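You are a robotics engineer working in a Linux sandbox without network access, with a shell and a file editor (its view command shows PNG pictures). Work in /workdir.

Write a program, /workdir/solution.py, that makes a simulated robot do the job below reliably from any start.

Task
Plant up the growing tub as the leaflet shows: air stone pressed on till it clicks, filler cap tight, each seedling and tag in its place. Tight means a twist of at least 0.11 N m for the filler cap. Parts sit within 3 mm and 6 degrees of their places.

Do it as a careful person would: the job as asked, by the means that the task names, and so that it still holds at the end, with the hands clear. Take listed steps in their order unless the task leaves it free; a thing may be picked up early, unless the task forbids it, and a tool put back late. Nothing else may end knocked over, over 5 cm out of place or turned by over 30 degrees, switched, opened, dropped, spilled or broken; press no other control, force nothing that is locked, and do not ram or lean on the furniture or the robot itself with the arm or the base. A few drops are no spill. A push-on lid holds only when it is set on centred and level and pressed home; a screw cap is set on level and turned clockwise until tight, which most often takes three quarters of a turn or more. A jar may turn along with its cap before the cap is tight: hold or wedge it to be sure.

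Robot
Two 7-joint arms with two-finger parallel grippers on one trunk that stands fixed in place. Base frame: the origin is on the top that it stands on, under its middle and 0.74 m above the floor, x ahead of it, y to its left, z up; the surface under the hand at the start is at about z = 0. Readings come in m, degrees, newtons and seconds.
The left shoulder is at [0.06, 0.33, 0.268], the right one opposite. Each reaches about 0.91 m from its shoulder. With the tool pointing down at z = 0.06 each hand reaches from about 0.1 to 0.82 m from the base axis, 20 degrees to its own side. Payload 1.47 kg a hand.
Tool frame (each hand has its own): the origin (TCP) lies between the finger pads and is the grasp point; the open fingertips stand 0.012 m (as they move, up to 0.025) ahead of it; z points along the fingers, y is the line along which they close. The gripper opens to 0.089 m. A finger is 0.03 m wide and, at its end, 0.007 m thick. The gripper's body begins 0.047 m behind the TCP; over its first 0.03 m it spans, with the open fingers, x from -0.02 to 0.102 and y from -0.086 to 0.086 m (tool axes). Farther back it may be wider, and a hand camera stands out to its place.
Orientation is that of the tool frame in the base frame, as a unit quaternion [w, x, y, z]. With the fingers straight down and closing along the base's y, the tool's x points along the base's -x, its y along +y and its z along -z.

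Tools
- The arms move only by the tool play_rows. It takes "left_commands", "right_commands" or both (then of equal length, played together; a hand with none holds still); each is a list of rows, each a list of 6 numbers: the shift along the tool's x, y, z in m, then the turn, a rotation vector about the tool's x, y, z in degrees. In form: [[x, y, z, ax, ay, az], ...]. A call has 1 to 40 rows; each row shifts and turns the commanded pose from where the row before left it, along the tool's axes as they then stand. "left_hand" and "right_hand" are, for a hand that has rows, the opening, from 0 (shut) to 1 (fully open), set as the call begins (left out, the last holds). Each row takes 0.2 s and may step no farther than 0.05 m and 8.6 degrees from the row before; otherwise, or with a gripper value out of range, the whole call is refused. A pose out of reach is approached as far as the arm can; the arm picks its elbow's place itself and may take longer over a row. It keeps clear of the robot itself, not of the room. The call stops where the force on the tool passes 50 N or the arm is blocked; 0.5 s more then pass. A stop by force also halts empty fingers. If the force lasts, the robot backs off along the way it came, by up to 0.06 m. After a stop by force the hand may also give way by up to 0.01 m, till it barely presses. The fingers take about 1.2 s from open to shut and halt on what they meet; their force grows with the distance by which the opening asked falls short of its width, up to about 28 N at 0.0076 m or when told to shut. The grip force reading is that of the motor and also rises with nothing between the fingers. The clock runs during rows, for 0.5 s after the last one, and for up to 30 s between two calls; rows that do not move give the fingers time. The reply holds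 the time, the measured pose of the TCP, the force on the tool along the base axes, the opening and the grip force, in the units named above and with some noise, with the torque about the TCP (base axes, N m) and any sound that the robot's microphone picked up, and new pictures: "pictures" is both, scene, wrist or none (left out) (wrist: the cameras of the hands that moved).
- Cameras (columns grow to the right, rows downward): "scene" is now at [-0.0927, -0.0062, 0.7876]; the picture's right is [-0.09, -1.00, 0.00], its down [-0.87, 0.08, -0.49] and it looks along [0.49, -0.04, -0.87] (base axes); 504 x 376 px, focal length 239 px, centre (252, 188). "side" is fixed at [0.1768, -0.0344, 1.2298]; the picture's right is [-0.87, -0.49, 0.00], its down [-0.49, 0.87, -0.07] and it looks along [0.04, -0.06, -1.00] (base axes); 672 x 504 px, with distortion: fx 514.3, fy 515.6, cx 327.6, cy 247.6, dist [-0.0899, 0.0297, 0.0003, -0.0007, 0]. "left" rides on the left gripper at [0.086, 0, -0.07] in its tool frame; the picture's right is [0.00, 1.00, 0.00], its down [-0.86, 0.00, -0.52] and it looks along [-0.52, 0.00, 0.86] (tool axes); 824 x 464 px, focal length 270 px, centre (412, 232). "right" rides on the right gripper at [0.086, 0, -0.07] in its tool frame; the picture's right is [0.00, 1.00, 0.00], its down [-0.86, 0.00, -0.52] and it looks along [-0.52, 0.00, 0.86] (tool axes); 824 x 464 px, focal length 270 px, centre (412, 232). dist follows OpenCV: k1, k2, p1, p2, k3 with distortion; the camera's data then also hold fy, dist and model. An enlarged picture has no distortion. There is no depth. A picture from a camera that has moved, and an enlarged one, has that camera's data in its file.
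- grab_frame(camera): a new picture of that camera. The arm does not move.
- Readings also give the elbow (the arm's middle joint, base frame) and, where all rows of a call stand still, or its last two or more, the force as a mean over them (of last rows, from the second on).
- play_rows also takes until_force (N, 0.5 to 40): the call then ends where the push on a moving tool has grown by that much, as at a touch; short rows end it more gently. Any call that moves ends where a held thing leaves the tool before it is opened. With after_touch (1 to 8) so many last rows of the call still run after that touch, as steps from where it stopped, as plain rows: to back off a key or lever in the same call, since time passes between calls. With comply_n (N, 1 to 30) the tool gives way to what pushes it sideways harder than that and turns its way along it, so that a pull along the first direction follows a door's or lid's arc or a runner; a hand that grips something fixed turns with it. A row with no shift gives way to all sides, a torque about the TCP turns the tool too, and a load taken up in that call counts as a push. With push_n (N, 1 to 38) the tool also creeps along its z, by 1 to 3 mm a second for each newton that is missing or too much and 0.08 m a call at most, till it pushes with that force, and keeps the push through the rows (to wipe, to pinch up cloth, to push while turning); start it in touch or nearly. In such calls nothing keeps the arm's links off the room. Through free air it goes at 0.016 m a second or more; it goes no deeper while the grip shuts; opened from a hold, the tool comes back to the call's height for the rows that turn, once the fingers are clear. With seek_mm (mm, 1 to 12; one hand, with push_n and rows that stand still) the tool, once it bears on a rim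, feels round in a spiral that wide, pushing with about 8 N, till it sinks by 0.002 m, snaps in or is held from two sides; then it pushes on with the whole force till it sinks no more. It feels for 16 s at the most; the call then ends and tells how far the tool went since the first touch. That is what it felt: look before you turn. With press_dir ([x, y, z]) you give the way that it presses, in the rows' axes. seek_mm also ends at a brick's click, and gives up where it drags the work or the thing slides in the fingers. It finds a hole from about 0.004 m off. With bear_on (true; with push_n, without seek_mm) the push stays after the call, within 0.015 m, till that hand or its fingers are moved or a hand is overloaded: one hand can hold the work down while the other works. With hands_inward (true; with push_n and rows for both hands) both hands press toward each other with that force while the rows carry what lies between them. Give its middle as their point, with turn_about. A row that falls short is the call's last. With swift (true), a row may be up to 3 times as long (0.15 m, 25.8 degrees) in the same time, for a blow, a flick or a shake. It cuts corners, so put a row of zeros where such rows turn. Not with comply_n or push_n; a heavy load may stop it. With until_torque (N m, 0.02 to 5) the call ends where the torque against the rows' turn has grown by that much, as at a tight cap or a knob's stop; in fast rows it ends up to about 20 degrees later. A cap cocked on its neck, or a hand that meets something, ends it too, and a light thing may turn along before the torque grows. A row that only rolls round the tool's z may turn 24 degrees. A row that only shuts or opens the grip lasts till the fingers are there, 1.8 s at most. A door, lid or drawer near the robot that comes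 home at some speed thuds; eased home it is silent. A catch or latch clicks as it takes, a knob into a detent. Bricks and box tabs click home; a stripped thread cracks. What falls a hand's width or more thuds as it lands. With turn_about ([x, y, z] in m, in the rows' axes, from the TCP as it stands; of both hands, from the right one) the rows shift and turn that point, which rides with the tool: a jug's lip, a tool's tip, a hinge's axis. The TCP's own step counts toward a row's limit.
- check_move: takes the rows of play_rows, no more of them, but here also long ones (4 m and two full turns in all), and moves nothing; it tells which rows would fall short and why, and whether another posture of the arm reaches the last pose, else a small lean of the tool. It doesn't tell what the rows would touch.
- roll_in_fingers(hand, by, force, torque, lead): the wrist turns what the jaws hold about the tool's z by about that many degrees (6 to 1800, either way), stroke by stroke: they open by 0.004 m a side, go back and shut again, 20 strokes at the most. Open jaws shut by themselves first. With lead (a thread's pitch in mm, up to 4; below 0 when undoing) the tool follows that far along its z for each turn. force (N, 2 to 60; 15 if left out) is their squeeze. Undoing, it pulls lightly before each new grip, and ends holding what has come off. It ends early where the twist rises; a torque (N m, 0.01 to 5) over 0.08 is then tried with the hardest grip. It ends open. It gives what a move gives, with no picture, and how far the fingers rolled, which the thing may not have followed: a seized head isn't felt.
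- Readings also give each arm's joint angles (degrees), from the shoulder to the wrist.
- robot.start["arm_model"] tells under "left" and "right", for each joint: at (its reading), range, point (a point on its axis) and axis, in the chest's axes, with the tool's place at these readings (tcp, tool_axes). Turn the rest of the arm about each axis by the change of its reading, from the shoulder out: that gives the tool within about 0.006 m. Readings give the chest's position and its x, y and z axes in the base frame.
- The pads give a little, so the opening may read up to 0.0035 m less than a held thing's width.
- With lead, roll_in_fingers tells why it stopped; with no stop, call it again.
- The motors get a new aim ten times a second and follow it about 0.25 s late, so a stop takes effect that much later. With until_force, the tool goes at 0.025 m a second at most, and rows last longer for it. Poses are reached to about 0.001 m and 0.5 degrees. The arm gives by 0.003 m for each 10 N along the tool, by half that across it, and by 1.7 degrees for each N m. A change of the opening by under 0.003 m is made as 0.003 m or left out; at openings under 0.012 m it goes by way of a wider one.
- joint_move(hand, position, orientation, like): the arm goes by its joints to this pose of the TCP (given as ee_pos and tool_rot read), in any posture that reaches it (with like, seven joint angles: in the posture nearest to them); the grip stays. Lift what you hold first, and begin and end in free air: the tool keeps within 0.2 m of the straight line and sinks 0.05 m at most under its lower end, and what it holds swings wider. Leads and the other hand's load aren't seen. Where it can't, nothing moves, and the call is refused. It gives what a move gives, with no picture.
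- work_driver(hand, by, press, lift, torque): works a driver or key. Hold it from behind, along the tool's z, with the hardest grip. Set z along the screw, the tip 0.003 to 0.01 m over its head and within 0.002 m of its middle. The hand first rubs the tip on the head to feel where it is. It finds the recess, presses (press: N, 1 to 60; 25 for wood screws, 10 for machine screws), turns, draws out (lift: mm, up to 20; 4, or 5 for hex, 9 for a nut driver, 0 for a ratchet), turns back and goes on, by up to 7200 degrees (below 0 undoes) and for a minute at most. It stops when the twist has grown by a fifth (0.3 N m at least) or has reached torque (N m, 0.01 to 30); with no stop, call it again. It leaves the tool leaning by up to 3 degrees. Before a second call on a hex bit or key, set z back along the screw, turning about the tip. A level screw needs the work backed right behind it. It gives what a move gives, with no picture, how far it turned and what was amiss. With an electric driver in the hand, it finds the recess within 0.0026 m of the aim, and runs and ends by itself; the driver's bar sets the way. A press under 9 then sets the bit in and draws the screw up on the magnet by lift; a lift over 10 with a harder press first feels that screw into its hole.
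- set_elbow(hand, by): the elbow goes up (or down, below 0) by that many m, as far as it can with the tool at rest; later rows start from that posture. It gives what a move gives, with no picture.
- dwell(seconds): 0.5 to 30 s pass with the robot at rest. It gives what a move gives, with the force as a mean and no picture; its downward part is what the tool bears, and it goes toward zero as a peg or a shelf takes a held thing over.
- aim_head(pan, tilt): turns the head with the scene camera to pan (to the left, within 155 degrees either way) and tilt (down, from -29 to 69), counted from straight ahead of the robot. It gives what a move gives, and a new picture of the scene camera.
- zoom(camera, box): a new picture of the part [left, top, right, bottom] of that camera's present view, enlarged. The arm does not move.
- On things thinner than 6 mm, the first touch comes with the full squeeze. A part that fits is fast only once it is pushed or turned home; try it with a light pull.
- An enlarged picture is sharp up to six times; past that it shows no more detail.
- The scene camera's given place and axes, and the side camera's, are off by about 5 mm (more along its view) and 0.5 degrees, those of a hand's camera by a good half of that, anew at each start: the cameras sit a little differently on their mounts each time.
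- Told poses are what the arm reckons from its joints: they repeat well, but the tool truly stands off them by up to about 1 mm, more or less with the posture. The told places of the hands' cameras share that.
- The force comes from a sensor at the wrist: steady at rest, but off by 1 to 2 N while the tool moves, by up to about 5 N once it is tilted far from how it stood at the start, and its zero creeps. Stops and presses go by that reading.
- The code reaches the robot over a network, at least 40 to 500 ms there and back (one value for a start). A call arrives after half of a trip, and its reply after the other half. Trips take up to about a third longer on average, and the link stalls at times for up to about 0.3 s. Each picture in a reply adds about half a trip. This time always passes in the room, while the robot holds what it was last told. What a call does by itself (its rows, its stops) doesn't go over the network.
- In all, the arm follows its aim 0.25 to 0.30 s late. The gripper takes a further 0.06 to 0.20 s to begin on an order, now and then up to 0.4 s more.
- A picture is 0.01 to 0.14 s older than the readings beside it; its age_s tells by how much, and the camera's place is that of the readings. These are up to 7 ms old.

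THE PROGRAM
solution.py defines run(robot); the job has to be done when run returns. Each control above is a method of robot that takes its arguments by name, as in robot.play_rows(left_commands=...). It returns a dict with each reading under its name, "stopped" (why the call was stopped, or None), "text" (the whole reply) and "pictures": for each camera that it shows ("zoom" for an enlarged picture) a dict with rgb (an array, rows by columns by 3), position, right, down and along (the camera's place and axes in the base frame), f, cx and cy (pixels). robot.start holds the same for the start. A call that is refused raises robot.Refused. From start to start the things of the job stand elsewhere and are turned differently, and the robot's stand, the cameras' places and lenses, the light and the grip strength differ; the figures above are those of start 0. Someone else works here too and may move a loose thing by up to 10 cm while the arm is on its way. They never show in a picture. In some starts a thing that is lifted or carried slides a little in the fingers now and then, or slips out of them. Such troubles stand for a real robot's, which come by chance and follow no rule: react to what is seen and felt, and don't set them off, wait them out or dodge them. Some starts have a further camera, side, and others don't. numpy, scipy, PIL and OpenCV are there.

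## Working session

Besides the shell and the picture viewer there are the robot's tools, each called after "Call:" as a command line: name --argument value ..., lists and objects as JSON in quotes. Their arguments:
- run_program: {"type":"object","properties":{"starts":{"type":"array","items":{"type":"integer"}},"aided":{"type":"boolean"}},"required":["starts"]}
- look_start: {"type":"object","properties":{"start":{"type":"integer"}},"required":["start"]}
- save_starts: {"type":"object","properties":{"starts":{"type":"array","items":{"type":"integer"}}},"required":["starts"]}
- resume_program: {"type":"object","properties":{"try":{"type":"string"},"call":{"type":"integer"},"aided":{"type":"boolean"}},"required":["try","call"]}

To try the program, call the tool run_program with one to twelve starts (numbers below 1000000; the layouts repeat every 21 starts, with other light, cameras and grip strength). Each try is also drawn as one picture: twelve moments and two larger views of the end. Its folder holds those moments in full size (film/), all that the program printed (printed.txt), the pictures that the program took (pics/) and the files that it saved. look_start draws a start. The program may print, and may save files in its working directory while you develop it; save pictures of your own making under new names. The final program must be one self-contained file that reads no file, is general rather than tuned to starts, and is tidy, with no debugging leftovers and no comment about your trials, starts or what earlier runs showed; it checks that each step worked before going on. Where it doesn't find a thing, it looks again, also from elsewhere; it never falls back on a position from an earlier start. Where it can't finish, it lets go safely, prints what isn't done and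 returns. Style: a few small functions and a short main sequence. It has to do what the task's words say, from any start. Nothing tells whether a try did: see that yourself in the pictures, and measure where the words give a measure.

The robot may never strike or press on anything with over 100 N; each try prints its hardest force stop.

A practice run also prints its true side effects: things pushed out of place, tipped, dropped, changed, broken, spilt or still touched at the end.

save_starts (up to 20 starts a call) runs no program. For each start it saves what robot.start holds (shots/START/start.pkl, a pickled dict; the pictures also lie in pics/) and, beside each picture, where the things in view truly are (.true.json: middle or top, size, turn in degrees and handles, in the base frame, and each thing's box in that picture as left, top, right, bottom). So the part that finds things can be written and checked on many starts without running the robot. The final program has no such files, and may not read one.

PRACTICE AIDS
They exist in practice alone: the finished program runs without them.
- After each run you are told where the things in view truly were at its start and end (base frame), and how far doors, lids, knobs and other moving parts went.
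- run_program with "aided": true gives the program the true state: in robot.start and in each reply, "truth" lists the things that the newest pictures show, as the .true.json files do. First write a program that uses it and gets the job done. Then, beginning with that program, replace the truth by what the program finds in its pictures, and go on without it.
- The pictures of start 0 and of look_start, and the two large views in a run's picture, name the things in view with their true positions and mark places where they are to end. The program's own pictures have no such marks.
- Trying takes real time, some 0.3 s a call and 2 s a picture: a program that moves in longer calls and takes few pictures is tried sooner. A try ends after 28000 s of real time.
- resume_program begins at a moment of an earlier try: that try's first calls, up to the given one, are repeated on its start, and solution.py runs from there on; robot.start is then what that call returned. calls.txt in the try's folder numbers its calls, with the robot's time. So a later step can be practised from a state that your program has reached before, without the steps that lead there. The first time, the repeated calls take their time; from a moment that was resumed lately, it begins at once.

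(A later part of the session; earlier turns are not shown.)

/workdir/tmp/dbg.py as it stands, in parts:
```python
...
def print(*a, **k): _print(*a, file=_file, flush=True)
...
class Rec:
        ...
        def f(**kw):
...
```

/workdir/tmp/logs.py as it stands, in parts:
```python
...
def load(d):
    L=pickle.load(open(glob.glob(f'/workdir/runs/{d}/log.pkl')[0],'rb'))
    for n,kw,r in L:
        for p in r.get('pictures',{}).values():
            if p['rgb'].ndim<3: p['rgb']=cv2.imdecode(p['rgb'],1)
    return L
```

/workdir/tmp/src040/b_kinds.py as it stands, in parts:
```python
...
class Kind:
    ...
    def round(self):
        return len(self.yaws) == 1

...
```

```bash
cd /workdir; ls -t tmp/*.py | head -8; cat tmp/ev.py; cat tmp/feat.py 2>/dev/null; cat tmp/probe_drop2.py
```

```text
tmp/probe_tag.py
tmp/v.py
tmp/rf.py
tmp/taglean.py
tmp/ev2.py
tmp/probe_flat3.py
tmp/x2.py
tmp/probe_flat.py
import sys,re; sys.path.insert(0,'/workdir/tmp')
from s4 import *
C=pickle.load(open('/workdir/tmp/ids.pkl','rb')); cache={}
def case(j):
    c=C[j]
    if c['d'] not in cache: cache.clear(); cache[c['d']]=Lazy(c['d'])
    Z=cache[c['d']]; room=Z.at(c['n']); th=room.things[c['k']]; th.away=True
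    views=[Z(i) for i in c['ix']]
    return c,room,th,views,pose(*c['place'][:2],0.1)
if __name__=='__main__':
    ims=[]
    for j in map(int,sys.argv[1:]):
        c,room,th,views,place=case(j); t=time.time()
        score,g=recognise(room,th,views,place); T=c['t']
        print(j,c['name'],'was',c['score'],round(c['err']*1e3),'now',round(score,2),g and (g.middle.round(3).tolist(),round(tilt(g.pose)),'low',round(g.body[:,2].min()*1e3)),'err',round(norm(g.middle-T['centre'])*1e3) if T and g else None,T and T['tilt'],f'{time.time()-t:.0f}s',flush=True)
        if g:
            v=min(views,key=lambda v:norm(v.project(g.middle[None])[0]-[412,200])); h=200 if th.kind is LID else 60
            im=cv2.resize(crop(v,pose(*g.middle),[(g.kind.outlines,g.pose)],h),(200,200)); cv2.putText(im,str(j),(2,14),0,.5,(255,255,0)); ims.append(im)
    sheet(ims,7)

_bring = bring; DROPPED = set(); P_DROP = 0.45
def bring(room, carry):
    arm, kind = carry.arm, carry.seat.kind
    key = (kind.name, *carry.seat.pose[:2, 3].round(2))
    if not carry.seat.base or carry.seat.base.kind is HOLDER or key in DROPPED: return _bring(room, carry)
    DROPPED.add(key)
    if RNG.random() > P_DROP * (0.4 if kind is LID else 1.5 if kind in (STONE, CAP) else 1): return _bring(room, carry)
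    mode = RNG.choice(["low", "high", "way", "way", "moving", "over"]); gap = carry.width + 0.02
    if mode == "low": arm.slide(at_height(arm.tool, arm.tool[2, 3] + RNG.uniform(0.04, 0.12)), 0.02)
    else: arm.rise()
    q0 = arm.read("joint angles")
    if mode in ("way", "moving"):
        q = q0 + RNG.uniform(0.1, 0.8) * (carry.last - q0)
        if room.margin(arm, np.linspace(q0, q, 20), gap, load=arm.load).min() > 0.004: arm.swing(q)
    if mode == "over": room.travel(arm, carry.last)
    if mode == "moving":
        goal = arm.tool; goal[:2, 3] += unit((carry.seat.pose - goal)[:2, 3]) * 0.04; arm.slide(goal, 0.012, gap=gap)
    else: arm.play([STILL] * 3, gap=gap)
    arm.play([STILL], gap=0)
    print("DROP", kind.name, mode, arm.tool[:3, 3].round(3))
    check_hold(carry)
def _run(robot):
    global RNG
    RNG = np.random.default_rng(int(abs(robot.start["left_ee_pos"][0] * 1e4 + robot.start["pictures"]["left"]["f"] * 100)))
    globals()["PATIENCE"] = 13
    room = Room(robot); start(room)
    for _ in range(4):
        try: plant(room); break
        except Setback as s:
            seat = open_seat(room); print("GAVE UP", s); REC.grab_frame(camera="scene")
            if seat.kind is LID: return
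            lost = [t for t in room.things if t.away and t.kind is seat.kind] or [t for t in room.all(seat.kind) if not any(map(t.fills, room.job))][:1]
            room.things = [t for t in room.things if t not in lost[:1]]
            room.job = [j for j in room.job if j is not seat and not (seat.kind is POT and apart(j.pose, seat.pose) < .01)]
    REC.grab_frame(camera="scene")
```

```bash
cd /workdir; cat tmp/ev2.py; python3 - <<'E'
import pickle,numpy as np
F={}
for i in (0,1): F.update(pickle.load(open(f'/workdir/tmp/feat{i}.pkl','rb')))
print(len(F)); j=next(iter(F)); print(j,len(F[j])); print(F[j][0])
C=pickle.load(open('/workdir/tmp/ids.pkl','rb')); print(C[j])
E
```

```text
import sys; sys.path.insert(0,'/workdir/tmp')
from ev import *
def inside(kind,T,views):
    out=[]
    for v in views:
        body=moved(T,kind.outlines[0][0]); P=silhouette(body,v.camera()[:3,3],24)[0]; c=body.reshape(-1,3).mean(0)
        if kind in TAGS: P=moved(T,np.array([[x,0,z] for x in (-.012,-.006,0,.006,.012) for z in (.041,.053,.065)]))
        else: P=0.6*P+0.4*c
        out.append(v.colours(P[None])[0])
    return out
def feats(room,thing,views,place):
    kind, half = thing.kind, 0.09 + thing.kind.radius
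    guesses = [replace(seat, offset=seat.offset @ pose(z=PROUD.get(kind, 0), pitch=lean))
               for seat in room.vacant(thing) if seat.base and apart(seat.pose, place) < half
               for lean in ((0, -7, 7) if kind in TAGS else (0,))]
    for base in {guess.base for guess in guesses if kind is not LID}:
        base.offset = fit(views, bare_outlines(room, base), base.pose, level(0.01), 0.01)[0]
    for v in views: v.screens=[s for o in room.all(TUB,LID) if o is not thing for s in o.blocks()]
    for _, guess in sightings(room, thing, views, place[:2, 3], half, half)[:12]:
        lying = kind.round and 1 < tilt(guess.pose) < 179
        guesses += [guess.spun(turn) for turn in ((0, 45, 90, 135) if lying else (0,))]
    out=[]
    for k,guess in enumerate(guesses):
        for ps,spread in enumerate((level(0.001 if guess.base else 0.006),SNUG if guess.base else [0.006] * 3 + [10] * 3)):
            floor = SUNK.get(guess.kind, 0) if guess.base else 0
            outlines = [(np.maximum(body, [-1, -1, floor]), None) for body, _ in guess.kind.outlines]
            T, shares = fit(views, outlines, guess.pose, spread, 0.004 + spread[0]); t=Thing(kind,T)
            vis=[np.isfinite(v.colours(silhouette(moved(T,outlines[0][0]),v.camera()[:3,3],40)[0][None])).all(2).mean() for v in views]
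            out.append(dict(k=k,ps=ps,base=bool(guess.base),T=T,G=guess.pose,shares=shares,vis=np.array(vis),sign=signed(kind,T,views),mid=t.middle,low=t.body[:,2].min()-room.ground(kind,t.middle),col=inside(kind,T,views),
                gap=clearance(t.body[None,::3],0,views[0].screens)[0] if views[0].screens else 1))
    return out
if __name__=='__main__':
    part=int(sys.argv[1]); rng=np.random.default_rng(0)
    J=[j for j,c in enumerate(C) if c['name']!='lid' and ((c['t'] and (c['score']<.87 or c['err']>.005 or rng.random()<.3)) or (not c['t'] and c['score']>.5))]
    J=J[:len(J)//2] if part==0 else J[len(J)//2:]; R={}
    for j in J:
        t0=time.time(); c,room,th,views,place=case(j); R[j]=feats(room,th,views,place); print(j,len(J),len(R[j]),round(time.time()-t0),flush=True)
        pickle.dump(R,open(f'/workdir/tmp/feat{part}.pkl','wb'))
152
1 72
{'k': 0, 'ps': 0, 'base': False, 'T': array([[-9.99626816e-01, -2.73171883e-02,  1.22418978e-16,
         2.35930486e-01],
       [-2.73171883e-02,  9.99626816e-01,  3.34539073e-18,
        -2.10507553e-01],
       [-1.22464680e-16,  0.00000000e+00, -1.00000000e+00,
         3.68000000e-02],
       [ 0.00000000e+00,  0.00000000e+00,  0.00000000e+00,
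         1.00000000e+00]]), 'G': array([[-1.00000000e+00,  0.00000000e+00,  1.22464680e-16,
         2.41078493e-01],
       [ 0.00000000e+00,  1.00000000e+00,  0.00000000e+00,
        -2.11345394e-01],
       [-1.22464680e-16,  0.00000000e+00, -1.00000000e+00,
         3.68000000e-02],
       [ 0.00000000e+00,  0.00000000e+00,  0.00000000e+00,
         1.00000000e+00]]), 'shares': array([0.6       , 0.44117647, 0.3559322 , 0.34848485, 0.33898305,
       0.64444444]), 'vis': array([1.        , 1.        , 1.        , 1.        , 1.        ,
       0.65217391]), 'sign': 0, 'mid': array([ 0.23593049, -0.21050755,  0.0188    ]), 'low': np.float64(0.0), 'col': [array([[-0.78244758, -0.81638813, -0.80203128],
       [-0.64782548, -0.69252682, -0.67967582],
       [-0.56152701, -0.59780312, -0.58279586],
       [-1.4735136 , -1.46750689, -1.44445467],
       [-0.49169564, -0.51737595, -0.5096314 ],
       [-0.86719632, -0.89120388, -0.89369178],
       [-1.15833449, -1.17388463, -1.13016105],
       [-1.59054446, -1.58112478, -1.61860061],
       [-1.43969512, -1.48031044, -1.51325631],
       [-1.44859433, -1.49555969, -1.51947188],
       [-1.20833158, -1.24069381, -1.22429705],
       [-1.38511825, -1.40331221, -1.40156889],
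       [-1.11469722, -1.12650347, -1.135499  ]]), array([[-1.80406523, -1.78948092, -1.8225019 ],
       [-2.08014321, -2.10994339, -2.10289526],
       [-1.33845377, -1.38463378, -1.37557864],
       [-1.08023047, -1.09087324, -1.09611344],
       [-2.27603769, -2.45420146, -2.41378617],
       [-1.22629762, -1.23911619, -1.20116854],
       [-1.26437902, -1.27234674, -1.28395581],
       [-2.02420926, -2.11171269, -2.11386085],
       [-1.74762177, -1.7762537 , -1.75315857],
       [-1.64719629, -1.6995542 , -1.69678044],
       [-1.87386751, -1.94167447, -1.92011428],
       [-1.49166036, -1.55521202, -1.55335402],
       [-1.32646871, -1.37448239, -1.38636661],
       [-1.39500928, -1.42970586, -1.45110488]]), array([[-0.75489163, -0.76554203, -0.76655078],
       [-0.80154777, -0.81855297, -0.79628539],
       [-2.41908646, -2.49586749, -2.43977809],
       [-1.40379691, -1.42991495, -1.41742587],
       [-0.97793937, -0.99978161, -0.99616122],
       [-1.74885345, -1.78321838, -1.75674915],
       [-2.03317308, -2.10157609, -2.08283615],
       [-1.43028617, -1.44572544, -1.44243646],
       [-1.42640615, -1.43690705, -1.45836949],
       [-1.33606124, -1.34110022, -1.31376386],
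       [-1.5483892 , -1.56178308, -1.58193135],
       [-2.17617536, -2.22310543, -2.14508939]]), array([[-1.82320428, -1.81421852, -1.82804942],
       [-1.57516003, -1.64682031, -1.59891319],
       [-1.77918553, -1.86408138, -1.8617363 ],
       [-1.28191304, -1.32603765, -1.28468895],
       [-2.34724379, -2.34518671, -2.29501271],
       [-1.1290586 , -1.13538861, -1.10428452],
       [-2.07328391, -2.14788008, -2.16674924],
       [-1.72017813, -1.72293711, -1.76717639],
       [-1.28628087, -1.31600285, -1.30824757],
       [-1.83179784, -1.86682749, -1.83861113],
       [-2.06965303, -2.16226101, -2.14380217],
       [-2.22357678, -2.20319104, -2.17926097],
       [-2.66047359, -2.70488286, -2.60375738]]), array([[-0.66502833, -0.69681454, -0.7025125 ],
       [-1.00862288, -1.03047895, -1.0528419 ],
       [-1.93829417, -1.95191264, -1.8908658 ],
       [-1.79543757, -1.75581026, -1.69146943],
       [-0.90492892, -0.90336657, -0.90820289],
       [-0.43805528, -0.43737507, -0.4335258 ],
       [-1.44471741, -1.48189521, -1.48516917],
       [-1.69563317, -1.73548365, -1.73837709],
       [-1.9253695 , -1.97807908, -1.9471159 ],
       [-1.67177796, -1.70192671, -1.69647527],
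       [-2.35284162, -2.27123284, -2.29852462],
       [-1.48215508, -1.51892734, -1.49204135]]), array([[-1.75628901, -1.77620602, -1.72631311],
       [-1.31010151, -1.35185456, -1.3142097 ],
       [-1.25604796, -1.28710318, -1.29013252],
       [-2.36149764, -2.53788781, -2.42054534],
       [-1.65044904, -1.65918565, -1.70139289],
       [-0.46270919, -0.52182007, -0.5845716 ],
       [-2.15742064, -2.08141112, -2.05954814],
       [-1.88557649, -1.92085242, -1.82372546],
       [-1.38839126, -1.4244709 , -1.4185679 ],
       [-2.60168719, -2.56020546, -2.5080626 ],
       [-0.41526103, -0.4855957 , -0.57994103],
       [        nan,         nan,         nan],
       [        nan,         nan,         nan],
       [        nan,         nan,         nan]])], 'gap': np.float32(0.04015505)}
{'d': '027_start55', 'n': 293, 'k': 13, 'name': 'net pot', 'ix': [274, 277, 281, 284, 288, 291], 'place': array([ 0.24567849, -0.21274539,  0.0996    ]), 't': {'name': 'net pot', 'centre': [0.244, -0.209, 0.022], 'size': [0.052, 0.049, 0.036], 'yaw': -72.0, 'tilt': 74, 'foot_top_z': [-0.007, 0.05]}, 'score': 0.94, 'err': np.float64(0.0007005573497723891)}
```

```bash
cd /workdir; cat > tmp/an3.py <<'E'
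import pickle,numpy as np,warnings; warnings.simplefilter('ignore')
np.set_printoptions(precision=2,suppress=True,linewidth=220)
F={}
for i in (0,1): F.update(pickle.load(open(f'/workdir/tmp/feat{i}.pkl','rb')))
C=pickle.load(open('/workdir/tmp/ids.pkl','rb'))
def tl(T): return np.degrees(np.arccos(np.clip(T[2,2],-1,1)))
def good(c,o): return c['t'] is not None and np.linalg.norm(o['mid']-c['t']['centre'])<.007 and (abs(tl(o['T'])-c['t']['tilt'])<25 or 'tag' in c['name'] and abs(180-tl(o['T'])-c['t']['tilt'])<25)
def col(o):
    return np.nanmedian([np.nanmedian(x,0) for x in o['col']],0)
def s0(c,o): sh=o['shares']; return np.sort(sh)[len(sh)//3:].mean()+o['sign']
def s1(c,o):
    sh=o['shares'][o['vis']>.35]
    if len(sh)<2: return 0
    return np.sort(sh)[len(sh)//3:].mean()+o['sign']
def pick(c,opts,f):
    op=[(0,None)]
    for o in opts:
        if o['ps']==0 and (not o['base'] or np.linalg.norm((o['T']-o['G'])[:2,3])<.003): op.append((f(c,o),o))
    if max(x[0] for x in op)<.8:
        op+=[(f(c,o)+(.02 if o['base'] else -.05),o) for o in opts if o['ps']==1]
    return max(op,key=lambda x:x[0])
def report(f,show=True):
    n=dict(tp=0,fp=0,fn=0,tn=0)
    for j,opts in F.items():
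        c=C[j]; s,o=pick(c,opts,f); ok=o is not None and good(c,o); has=c['t'] is not None
        k='tp' if s>.7 and ok else 'fp' if s>.7 else 'fn' if has else 'tn'; n[k]+=1
        if show and k in('fp','fn'):
            g=[(f(c,x),x) for x in opts if good(c,x)]; g=max(g,key=lambda x:x[0]) if g else None
            print(k,j,c['name'],has and (c['t']['centre'],c['t']['tilt']),'| %.2f'%s,o and (o['mid'].round(3).tolist(),round(tl(o['T'])),'low %.0f'%(o['low']*1e3),'ps',o['ps'],o['base'],col(o)),'| good',g and ('%.2f'%g[0],g[1]['shares'].round(1).tolist(),g[1]['vis'].round(1).tolist()))
    print(n)
if __name__=='__main__':
    report(s0,False); report(s1)
    for name in sorted({C[j]['name'] for j in F}):
        X=[(col(o),o['low']) for j in F if C[j]['name']==name for o in [pick(C[j],F[j],s1)[1]] if o and good(C[j],o)]
        if not X: continue
        c=np.array([x[0] for x in X]); h=np.c_[c.mean(1),c[:,2]-c[:,0],c[:,0]-c[:,1:].max(1)]
        print(name,len(X),'bright,blue,red min',np.nanmin(h,0),'max',np.nanmax(h,0),'low',round(min(x[1] for x in X)*1e3,1))
E
python3 tmp/an3.py
```

```text
{'tp': 57, 'fp': 47, 'fn': 12, 'tn': 36}
fp 3 net pot ([0.228, -0.204, 0.022], 74) | 0.93 ([0.275, -0.224, 0.018], 0, 'low 0', 'ps', 0, False, array([-1.57, -1.62, -1.64])) | good ('0.93', [0.9, 0.9, 0.9, 1.0, 0.9, 0.8], [1.0, 1.0, 1.0, 1.0, 1.0, 0.7])
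fn 9 white tag ([0.417, -0.191, 0.001], 90) | 0.44 ([0.396, -0.213, 0.034], 0, 'low 0', 'ps', 0, False, array([-0.12, -0.13, -0.12])) | good None
fp 14 net pot False | 0.72 ([0.34, -0.124, 0.108], 180, 'low 0', 'ps', 0, False, array([-1.35, -1.43, -1.41])) | good None
fp 22 purple seedling False | 0.78 ([0.409, -0.068, 0.019], 75, 'low -4', 'ps', 1, False, array([-1.11, -1.07, -0.99])) | good None
fp 34 purple seedling False | 0.74 ([0.406, -0.08, 0.017], 86, 'low 0', 'ps', 0, False, array([-1.15, -1.06, -0.96])) | good None
fp 43 net pot ([0.381, 0.0, 0.081], 0) | 0.90 ([0.38, 0.0, 0.108], 180, 'low 0', 'ps', 0, False, array([-1.65, -1.78, -1.78])) | good None
fp 45 purple seedling False | 0.80 ([0.411, -0.068, 0.017], 86, 'low 0', 'ps', 0, False, array([-1.15, -1.11, -1.02])) | good None
fp 47 purple seedling False | 0.82 ([0.373, -0.197, 0.013], 94, 'low -5', 'ps', 1, False, array([-1.16, -1.14, -1.08])) | good None
fp 49 purple seedling False | 0.87 ([0.411, -0.068, 0.017], 86, 'low 0', 'ps', 0, False, array([-1.28, -1.24, -1.2 ])) | good None
fp 52 net pot ([0.444, -0.339, 0.022], 74) | 0.76 ([0.412, -0.339, 0.022], 74, 'low 0', 'ps', 0, False, array([-1.18, -1.22, -1.18])) | good None
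fp 56 net pot False | 0.84 ([0.445, -0.34, 0.02], 74, 'low -3', 'ps', 1, False, array([-1.13, -1.18, -1.2 ])) | good None
fp 60 net pot False | 0.81 ([0.445, -0.34, 0.022], 74, 'low 0', 'ps', 0, False, array([-1.27, -1.32, -1.33])) | good None
fp 64 green seedling False | 0.80 ([0.416, -0.339, 0.017], 86, 'low 0', 'ps', 0, False, array([-1.45, -1.49, -1.51])) | good None
fp 92 net pot False | 0.75 ([0.389, 0.123, 0.108], 180, 'low 0', 'ps', 0, False, array([-1.29, -1.49, -1.58])) | good None
fp 93 green seedling False | 0.72 ([0.202, -0.027, 0.017], 86, 'low -89', 'ps', 0, False, array([-1.29, -1.28, -1.26])) | good None
fp 95 green seedling False | 0.78 ([0.337, 0.167, 0.039], 0, 'low 4', 'ps', 0, False, array([-0.64, -0.64, -0.65])) | good None
fp 125 air stone False | 0.74 ([0.192, 0.022, 0.007], 71, 'low -17', 'ps', 1, False, array([-1.13, -1.04, -0.88])) | good None
fp 127 air stone False | 0.84 ([0.364, 0.273, 0.02], 90, 'low 0', 'ps', 0, False, array([-1.12, -1.02, -0.84])) | good None
fp 129 air stone False | 0.81 ([0.347, 0.009, 0.013], 7, 'low -10', 'ps', 1, False, array([-0.99, -0.91, -0.82])) | good None
fn 133 filler cap ([0.327, 0.211, 0.015], 0) | 0.00 None | good None
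fp 134 filler cap ([0.327, 0.211, 0.015], 0) | 0.89 ([0.228, 0.084, 0.088], 152, 'low -19', 'ps', 1, False, array([-1.79, -1.95, -2.17])) | good None
fn 136 filler cap ([0.327, 0.211, 0.015], 0) | 0.30 ([0.283, 0.136, 0.115], 8, 'low 15', 'ps', 1, True, array([0.35, 0.33, 0.29])) | good None
fp 138 net pot False | 0.79 ([0.185, 0.074, 0.022], 74, 'low -89', 'ps', 0, False, array([-1.29, -1.26, -1.22])) | good None
fp 141 net pot False | 0.72 ([0.375, 0.209, 0.015], 68, 'low -96', 'ps', 1, False, array([-0.76, -0.79, -0.78])) | good None
fp 154 net pot False | 0.78 ([0.405, -0.162, 0.022], 74, 'low -89', 'ps', 0, False, array([-1.19, -1.16, -1.14])) | good None
fp 163 net pot False | 0.87 ([0.2, -0.157, 0.108], 180, 'low 0', 'ps', 0, False, array([-1.24, -1.4 , -1.4 ])) | good None
fn 165 purple seedling ([0.44, -0.59, 0.017], 86) | 0.62 ([0.455, -0.61, 0.017], 86, 'low 0', 'ps', 0, False, array([-1.2 , -1.34, -1.5 ])) | good ('0.46', [0.6, 0.5, 0.7, 0.6, 0.7, 0.6], [1.0, 1.0, 1.0, 1.0, 1.0, 1.0])
fp 175 net pot False | 0.82 ([0.287, -0.055, 0.022], 74, 'low -89', 'ps', 0, False, array([-1.21, -1.18, -1.14])) | good None
fp 178 orange tag False | 0.81 ([0.422, -0.079, 0.014], 78, 'low -89', 'ps', 0, False, array([-1.49, -1.26, -0.99])) | good None
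fp 183 air stone False | 0.88 ([0.19, -0.155, 0.01], 102, 'low -13', 'ps', 1, False, array([-1.73, -1.48, -1.21])) | good None
fp 185 air stone False | 0.80 ([0.32, -0.425, 0.008], 63, 'low -17', 'ps', 1, False, array([-0.92, -0.92, -0.89])) | good None
fp 186 air stone False | 0.82 ([0.152, -0.381, 0.011], 27, 'low -9', 'ps', 1, False, array([-1.08, -1.07, -1.03])) | good None
fp 187 air stone False | 0.92 ([0.149, -0.304, 0.014], 90, 'low -0', 'ps', 0, False, array([-0.99, -0.75, -0.58])) | good None
fp 194 air stone False | 0.75 ([0.307, -0.42, 0.012], 83, 'low -11', 'ps', 1, False, array([-0.96, -0.79, -0.59])) | good None
fp 195 air stone False | 0.72 ([0.32, -0.419, 0.004], 91, 'low -17', 'ps', 1, False, array([-0.82, -0.73, -0.62])) | good None
fp 196 air stone False | 0.83 ([0.184, -0.414, 0.025], 20, 'low -0', 'ps', 1, False, array([-1.21, -0.99, -0.82])) | good None
fp 198 air stone False | 0.81 ([0.311, -0.432, 0.021], 0, 'low 0', 'ps', 0, False, array([-1.22, -1.16, -1.1 ])) | good None
fp 201 net pot False | 0.92 ([0.203, -0.346, 0.081], 1, 'low -26', 'ps', 1, False, array([-1.17, -1.32, -1.39])) | good None
fn 207 white tag ([0.29, -0.515, 0.013], 77) | 0.59 ([0.309, -0.442, 0.034], 0, 'low -0', 'ps', 0, False, array([-1.13, -0.88, -0.62])) | good None
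fn 210 white tag ([0.29, -0.515, 0.013], 77) | 0.60 ([0.132, -0.343, 0.034], 0, 'low 0', 'ps', 0, False, array([0.05, 0.03, 0.03])) | good None
fn 211 white tag ([0.29, -0.515, 0.013], 77) | 0.52 ([0.292, -0.343, 0.117], 10, 'low -6', 'ps', 1, False, array([-0.1 ,  0.14, -0.4 ])) | good None
fn 212 white tag ([0.29, -0.515, 0.013], 77) | 0.57 ([0.281, -0.408, 0.123], 13, 'low -1', 'ps', 1, True, array([-0.2, -0.2, -0.2])) | good None
fn 214 white tag ([0.29, -0.515, 0.013], 77) | 0.52 ([0.299, -0.342, 0.123], 0, 'low 0', 'ps', 0, False, array([-0.19,  0.01, -0.32])) | good None
fp 215 white tag False | 0.88 ([0.293, -0.446, 0.034], 0, 'low 0', 'ps', 0, False, array([-0.07, -0.13, -0.19])) | good None
fp 217 white tag False | 0.79 ([0.148, -0.286, 0.052], 21, 'low 20', 'ps', 1, False, array([0.22, 0.2 , 0.17])) | good None
fp 220 white tag False | 0.77 ([0.307, -0.44, 0.047], 17, 'low 13', 'ps', 1, False, array([0.16, 0.14, 0.12])) | good None
fn 224 white tag ([0.29, -0.515, 0.013], 77) | 0.61 ([0.128, -0.322, 0.022], 27, 'low -11', 'ps', 1, False, array([-0.04, -0.07, -0.1 ])) | good None
fp 234 green seedling False | 0.77 ([0.272, -0.191, 0.017], 86, 'low -89', 'ps', 0, False, array([-1.22, -1.12, -0.99])) | good None
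fp 235 green seedling False | 0.77 ([0.364, 0.008, 0.017], 86, 'low 0', 'ps', 0, False, array([-1.08, -1.03, -0.97])) | good None
fp 237 green seedling False | 0.83 ([0.258, -0.231, 0.017], 86, 'low -89', 'ps', 0, False, array([-1.63, -1.52, -1.4 ])) | good None
fp 242 green seedling False | 0.80 ([0.268, -0.195, 0.017], 86, 'low -89', 'ps', 0, False, array([-1.22, -1.13, -1.02])) | good None
fp 243 green seedling False | 0.80 ([0.311, -0.139, 0.017], 86, 'low 0', 'ps', 0, False, array([-0.58, -0.57, -0.55])) | good None
fp 244 green seedling False | 0.78 ([0.297, -0.15, 0.017], 86, 'low -89', 'ps', 0, False, array([-0.99, -0.97, -0.91])) | good None
fp 245 green seedling False | 0.78 ([0.353, 0.004, 0.017], 86, 'low -89', 'ps', 0, False, array([-0.86, -0.76, -0.65])) | good None
fp 249 orange tag ([0.477, -0.233, 0.003], 93) | 0.85 ([0.443, -0.204, 0.001], 90, 'low 0', 'ps', 0, False, array([ 0.42, -0.11, -0.66])) | good ('0.90', [0.9, 0.8, 0.9, 0.9, 0.9, 0.8], [1.0, 1.0, 1.0, 1.0, 1.0, 1.0])
fp 251 filler cap ([0.306, -0.004, 0.015], 180) | 0.79 ([0.256, -0.178, 0.091], 145, 'low -17', 'ps', 1, False, array([-1.66, -2.29, -2.03])) | good None
fp 255 filler cap False | 0.89 ([0.197, -0.115, 0.088], 143, 'low -21', 'ps', 1, False, array([-2.37, -2.68, -2.49])) | good None
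fp 256 filler cap False | 0.92 ([0.255, -0.178, 0.087], 143, 'low -21', 'ps', 1, False, array([-2.21, -2.61, -2.38])) | good None
fp 258 net pot False | 0.79 ([0.319, -0.173, 0.022], 74, 'low -89', 'ps', 0, False, array([-1.38, -1.23, -1.06])) | good None
fp 285 purple seedling ([0.307, -0.08, 0.017], 86) | 0.77 ([0.258, -0.166, 0.017], 86, 'low 0', 'ps', 0, False, array([-0.8 , -0.99, -1.11])) | good ('0.38', [0.5, 0.5, 0.4, 0.0, 0.8, 0.5], [1.0, 1.0, 0.4, 0.1, 1.0, 1.0])
fn 289 purple seedling ([0.307, -0.08, 0.017], 86) | 0.57 ([0.285, -0.048, 0.017], 86, 'low -89', 'ps', 0, False, array([-1.09, -1.2 , -1.1 ])) | good ('0.35', [0.6, 0.6, 0.0, 0.0, 0.5, 0.5], [0.8, 0.6, 0.0, 0.0, 1.0, 1.0])
{'tp': 60, 'fp': 50, 'fn': 11, 'tn': 31}
air stone 13 bright,blue,red min [-0.71  0.48 -0.63] max [-0.01  0.63 -0.48] low -0.0
filler cap 3 bright,blue,red min [-0.47 -1.09  0.87] max [-0.3  -0.94  1.02] low 0.0
green seedling 10 bright,blue,red min [-1.47 -0.37  0.11] max [-0.85 -0.27  0.22] low -18.7
net pot 15 bright,blue,red min [-2.   -0.14 -0.02] max [-0.69  0.02  0.08] low -26.0
orange tag 5 bright,blue,red min [-0.93 -1.45  0.57] max [-0.8  -1.2   0.67] low 0.0
purple seedling 10 bright,blue,red min [-1.6  -0.36  0.09] max [-0.89 -0.21  0.22] low 0.0
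white tag 4 bright,blue,red min [-0.15 -0.11 -0.01] max [ 0.38 -0.02  0.04] low 0.0
```

```bash
cd /workdir; cat > tmp/an4.py <<'E'
from an3 import *
def tone(o):
    x=np.vstack(o['col']); c=np.nanmedian(x,0); return c
for name in sorted({C[j]['name'] for j in F}):
    X=[tone(o) for j in F if C[j]['name']==name for o in [max([o for o in F[j] if good(C[j],o)],key=lambda o:s0(0,o),default=None)] if o]
    X=np.array(X); print(name,len(X),np.median(X,0),'bright',X.mean(1).min().round(2),X.mean(1).max().round(2),'chroma dev',np.sort(np.linalg.norm((X-X.mean(1,keepdims=True))-np.median(X-X.mean(1,keepdims=True),0),axis=1))[-4:])
REF={'air stone':(-.6,-.25,-.05),'filler cap':(.25,-.7,-.75),'green seedling':(-1,-1.15,-1.3),'purple seedling':(-1,-1.15,-1.3),'net pot':(-1.3,-1.35,-1.35),'orange tag':(-.2,-.8,-1.5),'white tag':(.15,.1,.05)}
def pen(c,o):
    d=tone(o)-REF[c['name']]; e=np.hypot(np.linalg.norm(d-d.mean()),.15*d.mean())
    return np.nan_to_num(max(0,e-.1),nan=1)*K
def s2(c,o,drop=True):
    sh=o['shares'][o['shares']>0] if drop else o['shares']
    if len(sh)<2 or (not o['base'] and o['low']<-.006): return 0
    return np.sort(sh)[len(sh)//3:].mean()+o['sign']-pen(c,o)
for K in (1,2,4):
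    print(K); report(lambda c,o:s2(c,o,False),False); report(s2,K==2)
E
cd tmp; python3 an4.py
```

```text
air stone 13 [-0.69 -0.36 -0.1 ] bright -0.72 0.01 chroma dev [0.04 0.07 0.07 0.1 ]
filler cap 3 [ 0.27 -0.64 -0.69] bright -0.47 -0.31 chroma dev [0.   0.02 0.09]
green seedling 10 [-1.12 -1.3  -1.47] bright -1.51 -0.84 chroma dev [0.03 0.03 0.05 0.08]
net pot 16 [-1.21 -1.24 -1.25] bright -2.08 -0.86 chroma dev [0.04 0.04 0.05 0.07]
orange tag 6 [-0.19 -0.79 -1.4 ] bright -1.05 -0.42 chroma dev [0.03 0.06 0.08 0.19]
purple seedling 13 [-1.03 -1.17 -1.28] bright -1.55 -0.77 chroma dev [0.07 0.07 0.1  0.17]
white tag 4 [0.11 0.11 0.07] bright -0.17 0.39 chroma dev [0.   0.   0.02 0.05]
1
{'tp': 57, 'fp': 17, 'fn': 16, 'tn': 62}
{'tp': 59, 'fp': 26, 'fn': 14, 'tn': 53}
2
{'tp': 57, 'fp': 16, 'fn': 16, 'tn': 63}
fp 3 net pot ([0.228, -0.204, 0.022], 74) | 0.93 ([0.275, -0.224, 0.018], 0, 'low 0', 'ps', 0, False, array([-1.57, -1.62, -1.64])) | good ('0.93', [0.9, 0.9, 0.9, 1.0, 0.9, 0.8], [1.0, 1.0, 1.0, 1.0, 1.0, 0.7])
fn 9 white tag ([0.417, -0.191, 0.001], 90) | 0.44 ([0.396, -0.213, 0.034], 0, 'low 0', 'ps', 0, False, array([-0.12, -0.13, -0.12])) | good None
fp 14 net pot False | 0.72 ([0.34, -0.124, 0.108], 180, 'low 0', 'ps', 0, False, array([-1.35, -1.43, -1.41])) | good None
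fp 28 purple seedling False | 0.84 ([0.268, 0.085, 0.029], 88, 'low 12', 'ps', 1, False, array([nan, nan, nan])) | good None
fp 43 net pot ([0.381, 0.0, 0.081], 0) | 0.90 ([0.38, 0.0, 0.108], 180, 'low 0', 'ps', 0, False, array([-1.65, -1.78, -1.78])) | good None
fp 47 purple seedling False | 0.73 ([0.368, -0.328, 0.017], 86, 'low -0', 'ps', 0, False, array([-0.89, -1.08, -1.21])) | good None
fn 52 net pot ([0.444, -0.339, 0.022], 74) | 0.68 ([0.414, -0.341, 0.022], 74, 'low -0', 'ps', 0, False, array([-1.27, -1.28, -1.28])) | good None
fp 53 net pot False | 0.78 ([0.221, -0.387, 0.022], 74, 'low 0', 'ps', 0, False, array([-0.64, -0.65, -0.67])) | good None
fp 55 net pot False | 0.76 ([0.279, -0.177, 0.019], 180, 'low 0', 'ps', 0, False, array([-0.92, -0.93, -0.96])) | good None
fp 56 net pot False | 0.84 ([0.445, -0.34, 0.02], 74, 'low -3', 'ps', 1, False, array([-1.13, -1.18, -1.2 ])) | good None
fp 58 net pot False | 0.80 ([0.222, -0.387, 0.022], 74, 'low 0', 'ps', 0, False, array([-0.73, -0.76, -0.73])) | good None
fp 60 net pot False | 0.81 ([0.445, -0.34, 0.022], 74, 'low 0', 'ps', 0, False, array([-1.27, -1.32, -1.33])) | good None
fp 92 net pot False | 0.71 ([0.388, 0.123, 0.108], 177, 'low -1', 'ps', 1, False, array([-1.27, -1.42, -1.52])) | good None
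fn 133 filler cap ([0.327, 0.211, 0.015], 0) | 0.00 None | good None
fn 134 filler cap ([0.327, 0.211, 0.015], 0) | 0.00 None | good None
fn 136 filler cap ([0.327, 0.211, 0.015], 0) | 0.00 None | good None
fp 154 net pot False | 0.73 ([0.408, -0.191, 0.027], 74, 'low 5', 'ps', 1, False, array([-1.27, -1.29, -1.27])) | good None
fp 163 net pot False | 0.87 ([0.2, -0.157, 0.108], 180, 'low 0', 'ps', 0, False, array([-1.24, -1.4 , -1.4 ])) | good None
fn 165 purple seedling ([0.44, -0.59, 0.017], 86) | 0.62 ([0.455, -0.61, 0.017], 86, 'low 0', 'ps', 0, False, array([-1.2 , -1.34, -1.5 ])) | good ('0.36', [0.6, 0.6, 0.6, 0.5, 0.6, 0.5], [1.0, 1.0, 1.0, 1.0, 1.0, 1.0])
fp 187 air stone False | 0.77 ([0.149, -0.303, 0.016], 93, 'low 0', 'ps', 1, False, array([-0.96, -0.69, -0.54])) | good None
fp 190 air stone ([0.138, -0.304, 0.014], 90) | 0.99 ([0.158, -0.219, 0.014], 90, 'low 0', 'ps', 0, False, array([nan, nan, nan])) | good ('0.96', [1.0, 0.9, 0.9, 1.0, 1.0, 0.9], [0.6, 0.5, 0.4, 0.3, 0.4, 0.3])
fn 207 white tag ([0.29, -0.515, 0.013], 77) | 0.38 ([0.212, -0.419, 0.123], 13, 'low 0', 'ps', 1, False, array([0.31, 0.35, 0.31])) | good None
fn 210 white tag ([0.29, -0.515, 0.013], 77) | 0.59 ([0.134, -0.34, 0.045], 24, 'low 12', 'ps', 1, False, array([0.13, 0.11, 0.1 ])) | good None
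fn 211 white tag ([0.29, -0.515, 0.013], 77) | 0.44 ([0.196, -0.404, 0.123], 7, 'low -1', 'ps', 0, True, array([-0.19, -0.2 , -0.2 ])) | good None
fn 212 white tag ([0.29, -0.515, 0.013], 77) | 0.57 ([0.281, -0.408, 0.123], 13, 'low -1', 'ps', 1, True, array([-0.2, -0.2, -0.2])) | good None
fn 214 white tag ([0.29, -0.515, 0.013], 77) | 0.47 ([0.194, -0.362, 0.123], 0, 'low 0', 'ps', 0, False, array([-0.28, -0.41, -0.42])) | good None
fp 215 white tag False | 0.74 ([0.306, -0.441, 0.047], 21, 'low 13', 'ps', 1, False, array([0.09, 0.08, 0.06])) | good None
fp 217 white tag False | 0.72 ([0.148, -0.286, 0.052], 21, 'low 20', 'ps', 1, False, array([0.22, 0.2 , 0.17])) | good None
fp 220 white tag False | 0.75 ([0.307, -0.441, 0.034], 0, 'low 0', 'ps', 0, False, array([-0.54, -0.53, -0.55])) | good None
fn 224 white tag ([0.29, -0.515, 0.013], 77) | 0.52 ([0.195, -0.369, 0.12], 14, 'low -4', 'ps', 1, False, array([-0.47, -0.52, -0.55])) | good None
fp 249 orange tag ([0.477, -0.233, 0.003], 93) | 0.70 ([0.443, -0.204, 0.001], 90, 'low 0', 'ps', 0, False, array([ 0.42, -0.11, -0.66])) | good ('0.56', [0.9, 0.8, 0.9, 0.9, 0.9, 0.8], [1.0, 1.0, 1.0, 1.0, 1.0, 1.0])
fn 251 filler cap ([0.306, -0.004, 0.015], 180) | 0.00 None | good None
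fp 285 purple seedling ([0.307, -0.08, 0.017], 86) | 0.77 ([0.258, -0.166, 0.017], 86, 'low 0', 'ps', 0, False, array([-0.8 , -0.99, -1.11])) | good ('0.38', [0.5, 0.5, 0.4, 0.0, 0.8, 0.5], [1.0, 1.0, 0.4, 0.1, 1.0, 1.0])
fn 289 purple seedling ([0.307, -0.08, 0.017], 86) | 0.35 ([0.282, -0.069, 0.017], 86, 'low 0', 'ps', 0, False, array([-1.05, -1.18, -1.13])) | good ('0.20', [0.6, 0.6, 0.0, 0.0, 0.5, 0.5], [0.8, 0.6, 0.0, 0.0, 1.0, 1.0])
{'tp': 59, 'fp': 20, 'fn': 14, 'tn': 59}
4
{'tp': 57, 'fp': 12, 'fn': 17, 'tn': 66}
{'tp': 59, 'fp': 17, 'fn': 15, 'tn': 61}
```

```bash
cd /workdir; cat > tmp/an5.py <<'E'
from an3 import *
REF={'air stone':(-.7,-.35,-.1),'filler cap':(.25,-.65,-.7),'green seedling':(-1.05,-1.22,-1.37),'purple seedling':(-1.05,-1.22,-1.37),'net pot':(-1.35,-1.4,-1.4),'orange tag':(-.15,-.75,-1.35),'white tag':(.1,.1,.05)}
def pen(c,o):
    if o['base']: return 0
    d=np.vstack(o['col'])-REF[c['name']]; m=d.mean(1,keepdims=True)
    if MODE==0: d=np.nanmedian(d,0); e=np.hypot(np.linalg.norm(d-d.mean()),W*d.mean())
    else: e=np.nanpercentile(np.hypot(np.linalg.norm(d-m,axis=1),W*m[:,0]),MODE)
    return np.nan_to_num(np.clip(e-TOL,0,None),nan=1)*K
def s2(c,o):
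    sh=o['shares'][o['shares']>0]
    if len(sh)<3 or (not o['base'] and not -.006<o['low']<HI): return 0
    return np.sort(sh)[len(sh)//3:].mean()+o['sign']-pen(c,o)
if __name__=='__main__':
  for MODE,W,TOL,K,HI in ((0,.15,.1,2,1),(0,.15,.1,2,.008),(0,.15,.12,2,.008),(30,.15,.1,2,.008),(30,.15,.08,3,.008),(30,.15,.12,3,.008),(50,.15,.14,2,.008),(30,.25,.12,2,.008)):
    print(MODE,W,TOL,K,HI,end=' '); report(s2,False)
  MODE,W,TOL,K,HI=30,.15,.1,2,.008; report(s2)
  for name in REF:
    print(name,np.sort([pen(C[j],o) for j in F if C[j]['name']==name for o in [max([o for o in F[j] if good(C[j],o)],key=lambda o:s0(0,o),default=None)] if o])[-5:])
E
cd tmp; python3 an5.py | cut -c1-200
```

```text
0 0.15 0.1 2 1 {'tp': 59, 'fp': 20, 'fn': 14, 'tn': 59}
0 0.15 0.1 2 0.008 {'tp': 59, 'fp': 18, 'fn': 14, 'tn': 61}
0 0.15 0.12 2 0.008 {'tp': 59, 'fp': 20, 'fn': 14, 'tn': 59}
30 0.15 0.1 2 0.008 {'tp': 60, 'fp': 16, 'fn': 14, 'tn': 62}
30 0.15 0.08 3 0.008 {'tp': 60, 'fp': 14, 'fn': 14, 'tn': 64}
30 0.15 0.12 3 0.008 {'tp': 59, 'fp': 17, 'fn': 14, 'tn': 62}
50 0.15 0.14 2 0.008 {'tp': 59, 'fp': 17, 'fn': 14, 'tn': 62}
30 0.25 0.12 2 0.008 {'tp': 60, 'fp': 14, 'fn': 14, 'tn': 64}
fp 3 net pot ([0.228, -0.204, 0.022], 74) | 0.93 ([0.275, -0.224, 0.018], 0, 'low 0', 'ps', 0, False, array([-1.57, -1.62, -1.64])) | good ('0.93', [0.9, 0.9, 0.9, 1.0, 0.9, 0.8], [1.0, 1.0, 1.0, 1.0,
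fn 9 white tag ([0.417, -0.191, 0.001], 90) | 0.45 ([0.235, -0.121, 0.121], 14, 'low -3', 'ps', 1, False, array([ 0.02, -0.12, -0.18])) | good None
fp 14 net pot False | 0.72 ([0.34, -0.124, 0.108], 180, 'low 0', 'ps', 0, False, array([-1.35, -1.43, -1.41])) | good None
fp 43 net pot ([0.381, 0.0, 0.081], 0) | 0.90 ([0.38, 0.0, 0.108], 180, 'low 0', 'ps', 0, False, array([-1.65, -1.78, -1.78])) | good None
fp 47 purple seedling False | 0.73 ([0.368, -0.328, 0.017], 86, 'low -0', 'ps', 0, False, array([-0.89, -1.08, -1.21])) | good None
fn 52 net pot ([0.444, -0.339, 0.022], 74) | 0.70 ([0.419, -0.335, 0.022], 74, 'low 0', 'ps', 0, False, array([-1.05, -1.09, -1.13])) | good None
fp 53 net pot False | 0.79 ([0.221, -0.387, 0.022], 74, 'low 0', 'ps', 0, False, array([-0.64, -0.65, -0.67])) | good None
fp 55 net pot False | 0.76 ([0.279, -0.177, 0.019], 180, 'low 0', 'ps', 0, False, array([-0.92, -0.93, -0.96])) | good None
fp 56 net pot False | 0.84 ([0.445, -0.34, 0.02], 74, 'low -3', 'ps', 1, False, array([-1.13, -1.18, -1.2 ])) | good None
fp 58 net pot False | 0.80 ([0.222, -0.387, 0.022], 74, 'low 0', 'ps', 0, False, array([-0.73, -0.76, -0.73])) | good None
fp 60 net pot False | 0.81 ([0.445, -0.34, 0.022], 74, 'low 0', 'ps', 0, False, array([-1.27, -1.32, -1.33])) | good None
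fp 92 net pot False | 0.71 ([0.389, 0.123, 0.108], 180, 'low 0', 'ps', 0, False, array([-1.29, -1.49, -1.58])) | good None
fn 133 filler cap ([0.327, 0.211, 0.015], 0) | 0.00 None | good None
fn 134 filler cap ([0.327, 0.211, 0.015], 0) | 0.38 ([0.27, 0.148, 0.114], 11, 'low 14', 'ps', 1, True, array([0.33, 0.29, 0.24])) | good None
fn 136 filler cap ([0.327, 0.211, 0.015], 0) | 0.30 ([0.283, 0.136, 0.115], 8, 'low 15', 'ps', 1, True, array([0.35, 0.33, 0.29])) | good None
fp 154 net pot False | 0.73 ([0.408, -0.191, 0.027], 74, 'low 5', 'ps', 1, False, array([-1.27, -1.29, -1.27])) | good None
fp 163 net pot False | 0.85 ([0.2, -0.157, 0.108], 180, 'low 0', 'ps', 0, False, array([-1.24, -1.4 , -1.4 ])) | good None
fn 165 purple seedling ([0.44, -0.59, 0.017], 86) | 0.62 ([0.455, -0.61, 0.017], 86, 'low 0', 'ps', 0, False, array([-1.2 , -1.34, -1.5 ])) | good ('0.33', [0.6, 0.6, 0.6, 0.5, 0.6, 0.5], [1.0, 1.0, 1
fp 171 filler cap ([0.257, 0.128, 0.02], 90) | 0.95 ([0.257, 0.125, 0.027], 90, 'low 7', 'ps', 1, False, array([ 0.2 , -0.8 , -0.85])) | good ('0.60', [0.5, 0.5, 0.0, 0.0, 0.7, 0.0], [1.0, 1.0, 0.0, 0
fp 187 air stone False | 0.82 ([0.149, -0.304, 0.014], 90, 'low 0', 'ps', 0, False, array([-0.96, -0.69, -0.55])) | good None
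fn 207 white tag ([0.29, -0.515, 0.013], 77) | 0.38 ([0.212, -0.419, 0.123], 13, 'low 0', 'ps', 1, False, array([0.31, 0.35, 0.31])) | good None
fn 210 white tag ([0.29, -0.515, 0.013], 77) | 0.60 ([0.132, -0.343, 0.034], 0, 'low 0', 'ps', 0, False, array([0.05, 0.03, 0.03])) | good None
fn 211 white tag ([0.29, -0.515, 0.013], 77) | 0.45 ([0.291, -0.343, 0.123], 0, 'low 0', 'ps', 0, False, array([-0.05,  0.09, -0.18])) | good None
fn 212 white tag ([0.29, -0.515, 0.013], 77) | 0.57 ([0.281, -0.408, 0.123], 13, 'low -1', 'ps', 1, True, array([-0.2, -0.2, -0.2])) | good None
fn 214 white tag ([0.29, -0.515, 0.013], 77) | 0.47 ([0.194, -0.362, 0.123], 0, 'low 0', 'ps', 0, False, array([-0.28, -0.41, -0.42])) | good None
fp 220 white tag False | 0.82 ([0.307, -0.441, 0.034], 0, 'low 0', 'ps', 0, False, array([-0.54, -0.53, -0.55])) | good None
fn 224 white tag ([0.29, -0.515, 0.013], 77) | 0.52 ([0.195, -0.369, 0.12], 14, 'low -4', 'ps', 1, False, array([-0.47, -0.52, -0.55])) | good None
fn 251 filler cap ([0.306, -0.004, 0.015], 180) | 0.52 ([0.275, -0.104, 0.115], 0, 'low 18', 'ps', 0, True, array([0.64, 0.63, 0.57])) | good None
fp 285 purple seedling ([0.307, -0.08, 0.017], 86) | 0.77 ([0.258, -0.166, 0.017], 86, 'low 0', 'ps', 0, False, array([-0.8 , -0.99, -1.11])) | good ('0.33', [0.5, 0.5, 0.4, 0.0, 0.8, 0.5], [1.0, 1.0,
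fn 289 purple seedling ([0.307, -0.08, 0.017], 86) | 0.46 ([0.282, -0.069, 0.017], 86, 'low 0', 'ps', 0, False, array([-1.05, -1.18, -1.13])) | good ('0.31', [0.6, 0.6, 0.0, 0.0, 0.5, 0.5], [0.8, 0.6,
{'tp': 60, 'fp': 16, 'fn': 14, 'tn': 62}
air stone [0. 0. 0. 0. 0.]
filler cap [0.   0.   0.15]
green seedling [0. 0. 0. 0. 0.]
purple seedling [0.   0.   0.04 0.06 0.08]
net pot [0. 0. 0. 0. 0.]
orange tag [0.   0.   0.   0.03 0.1 ]
white tag [0. 0. 0. 0.]
```

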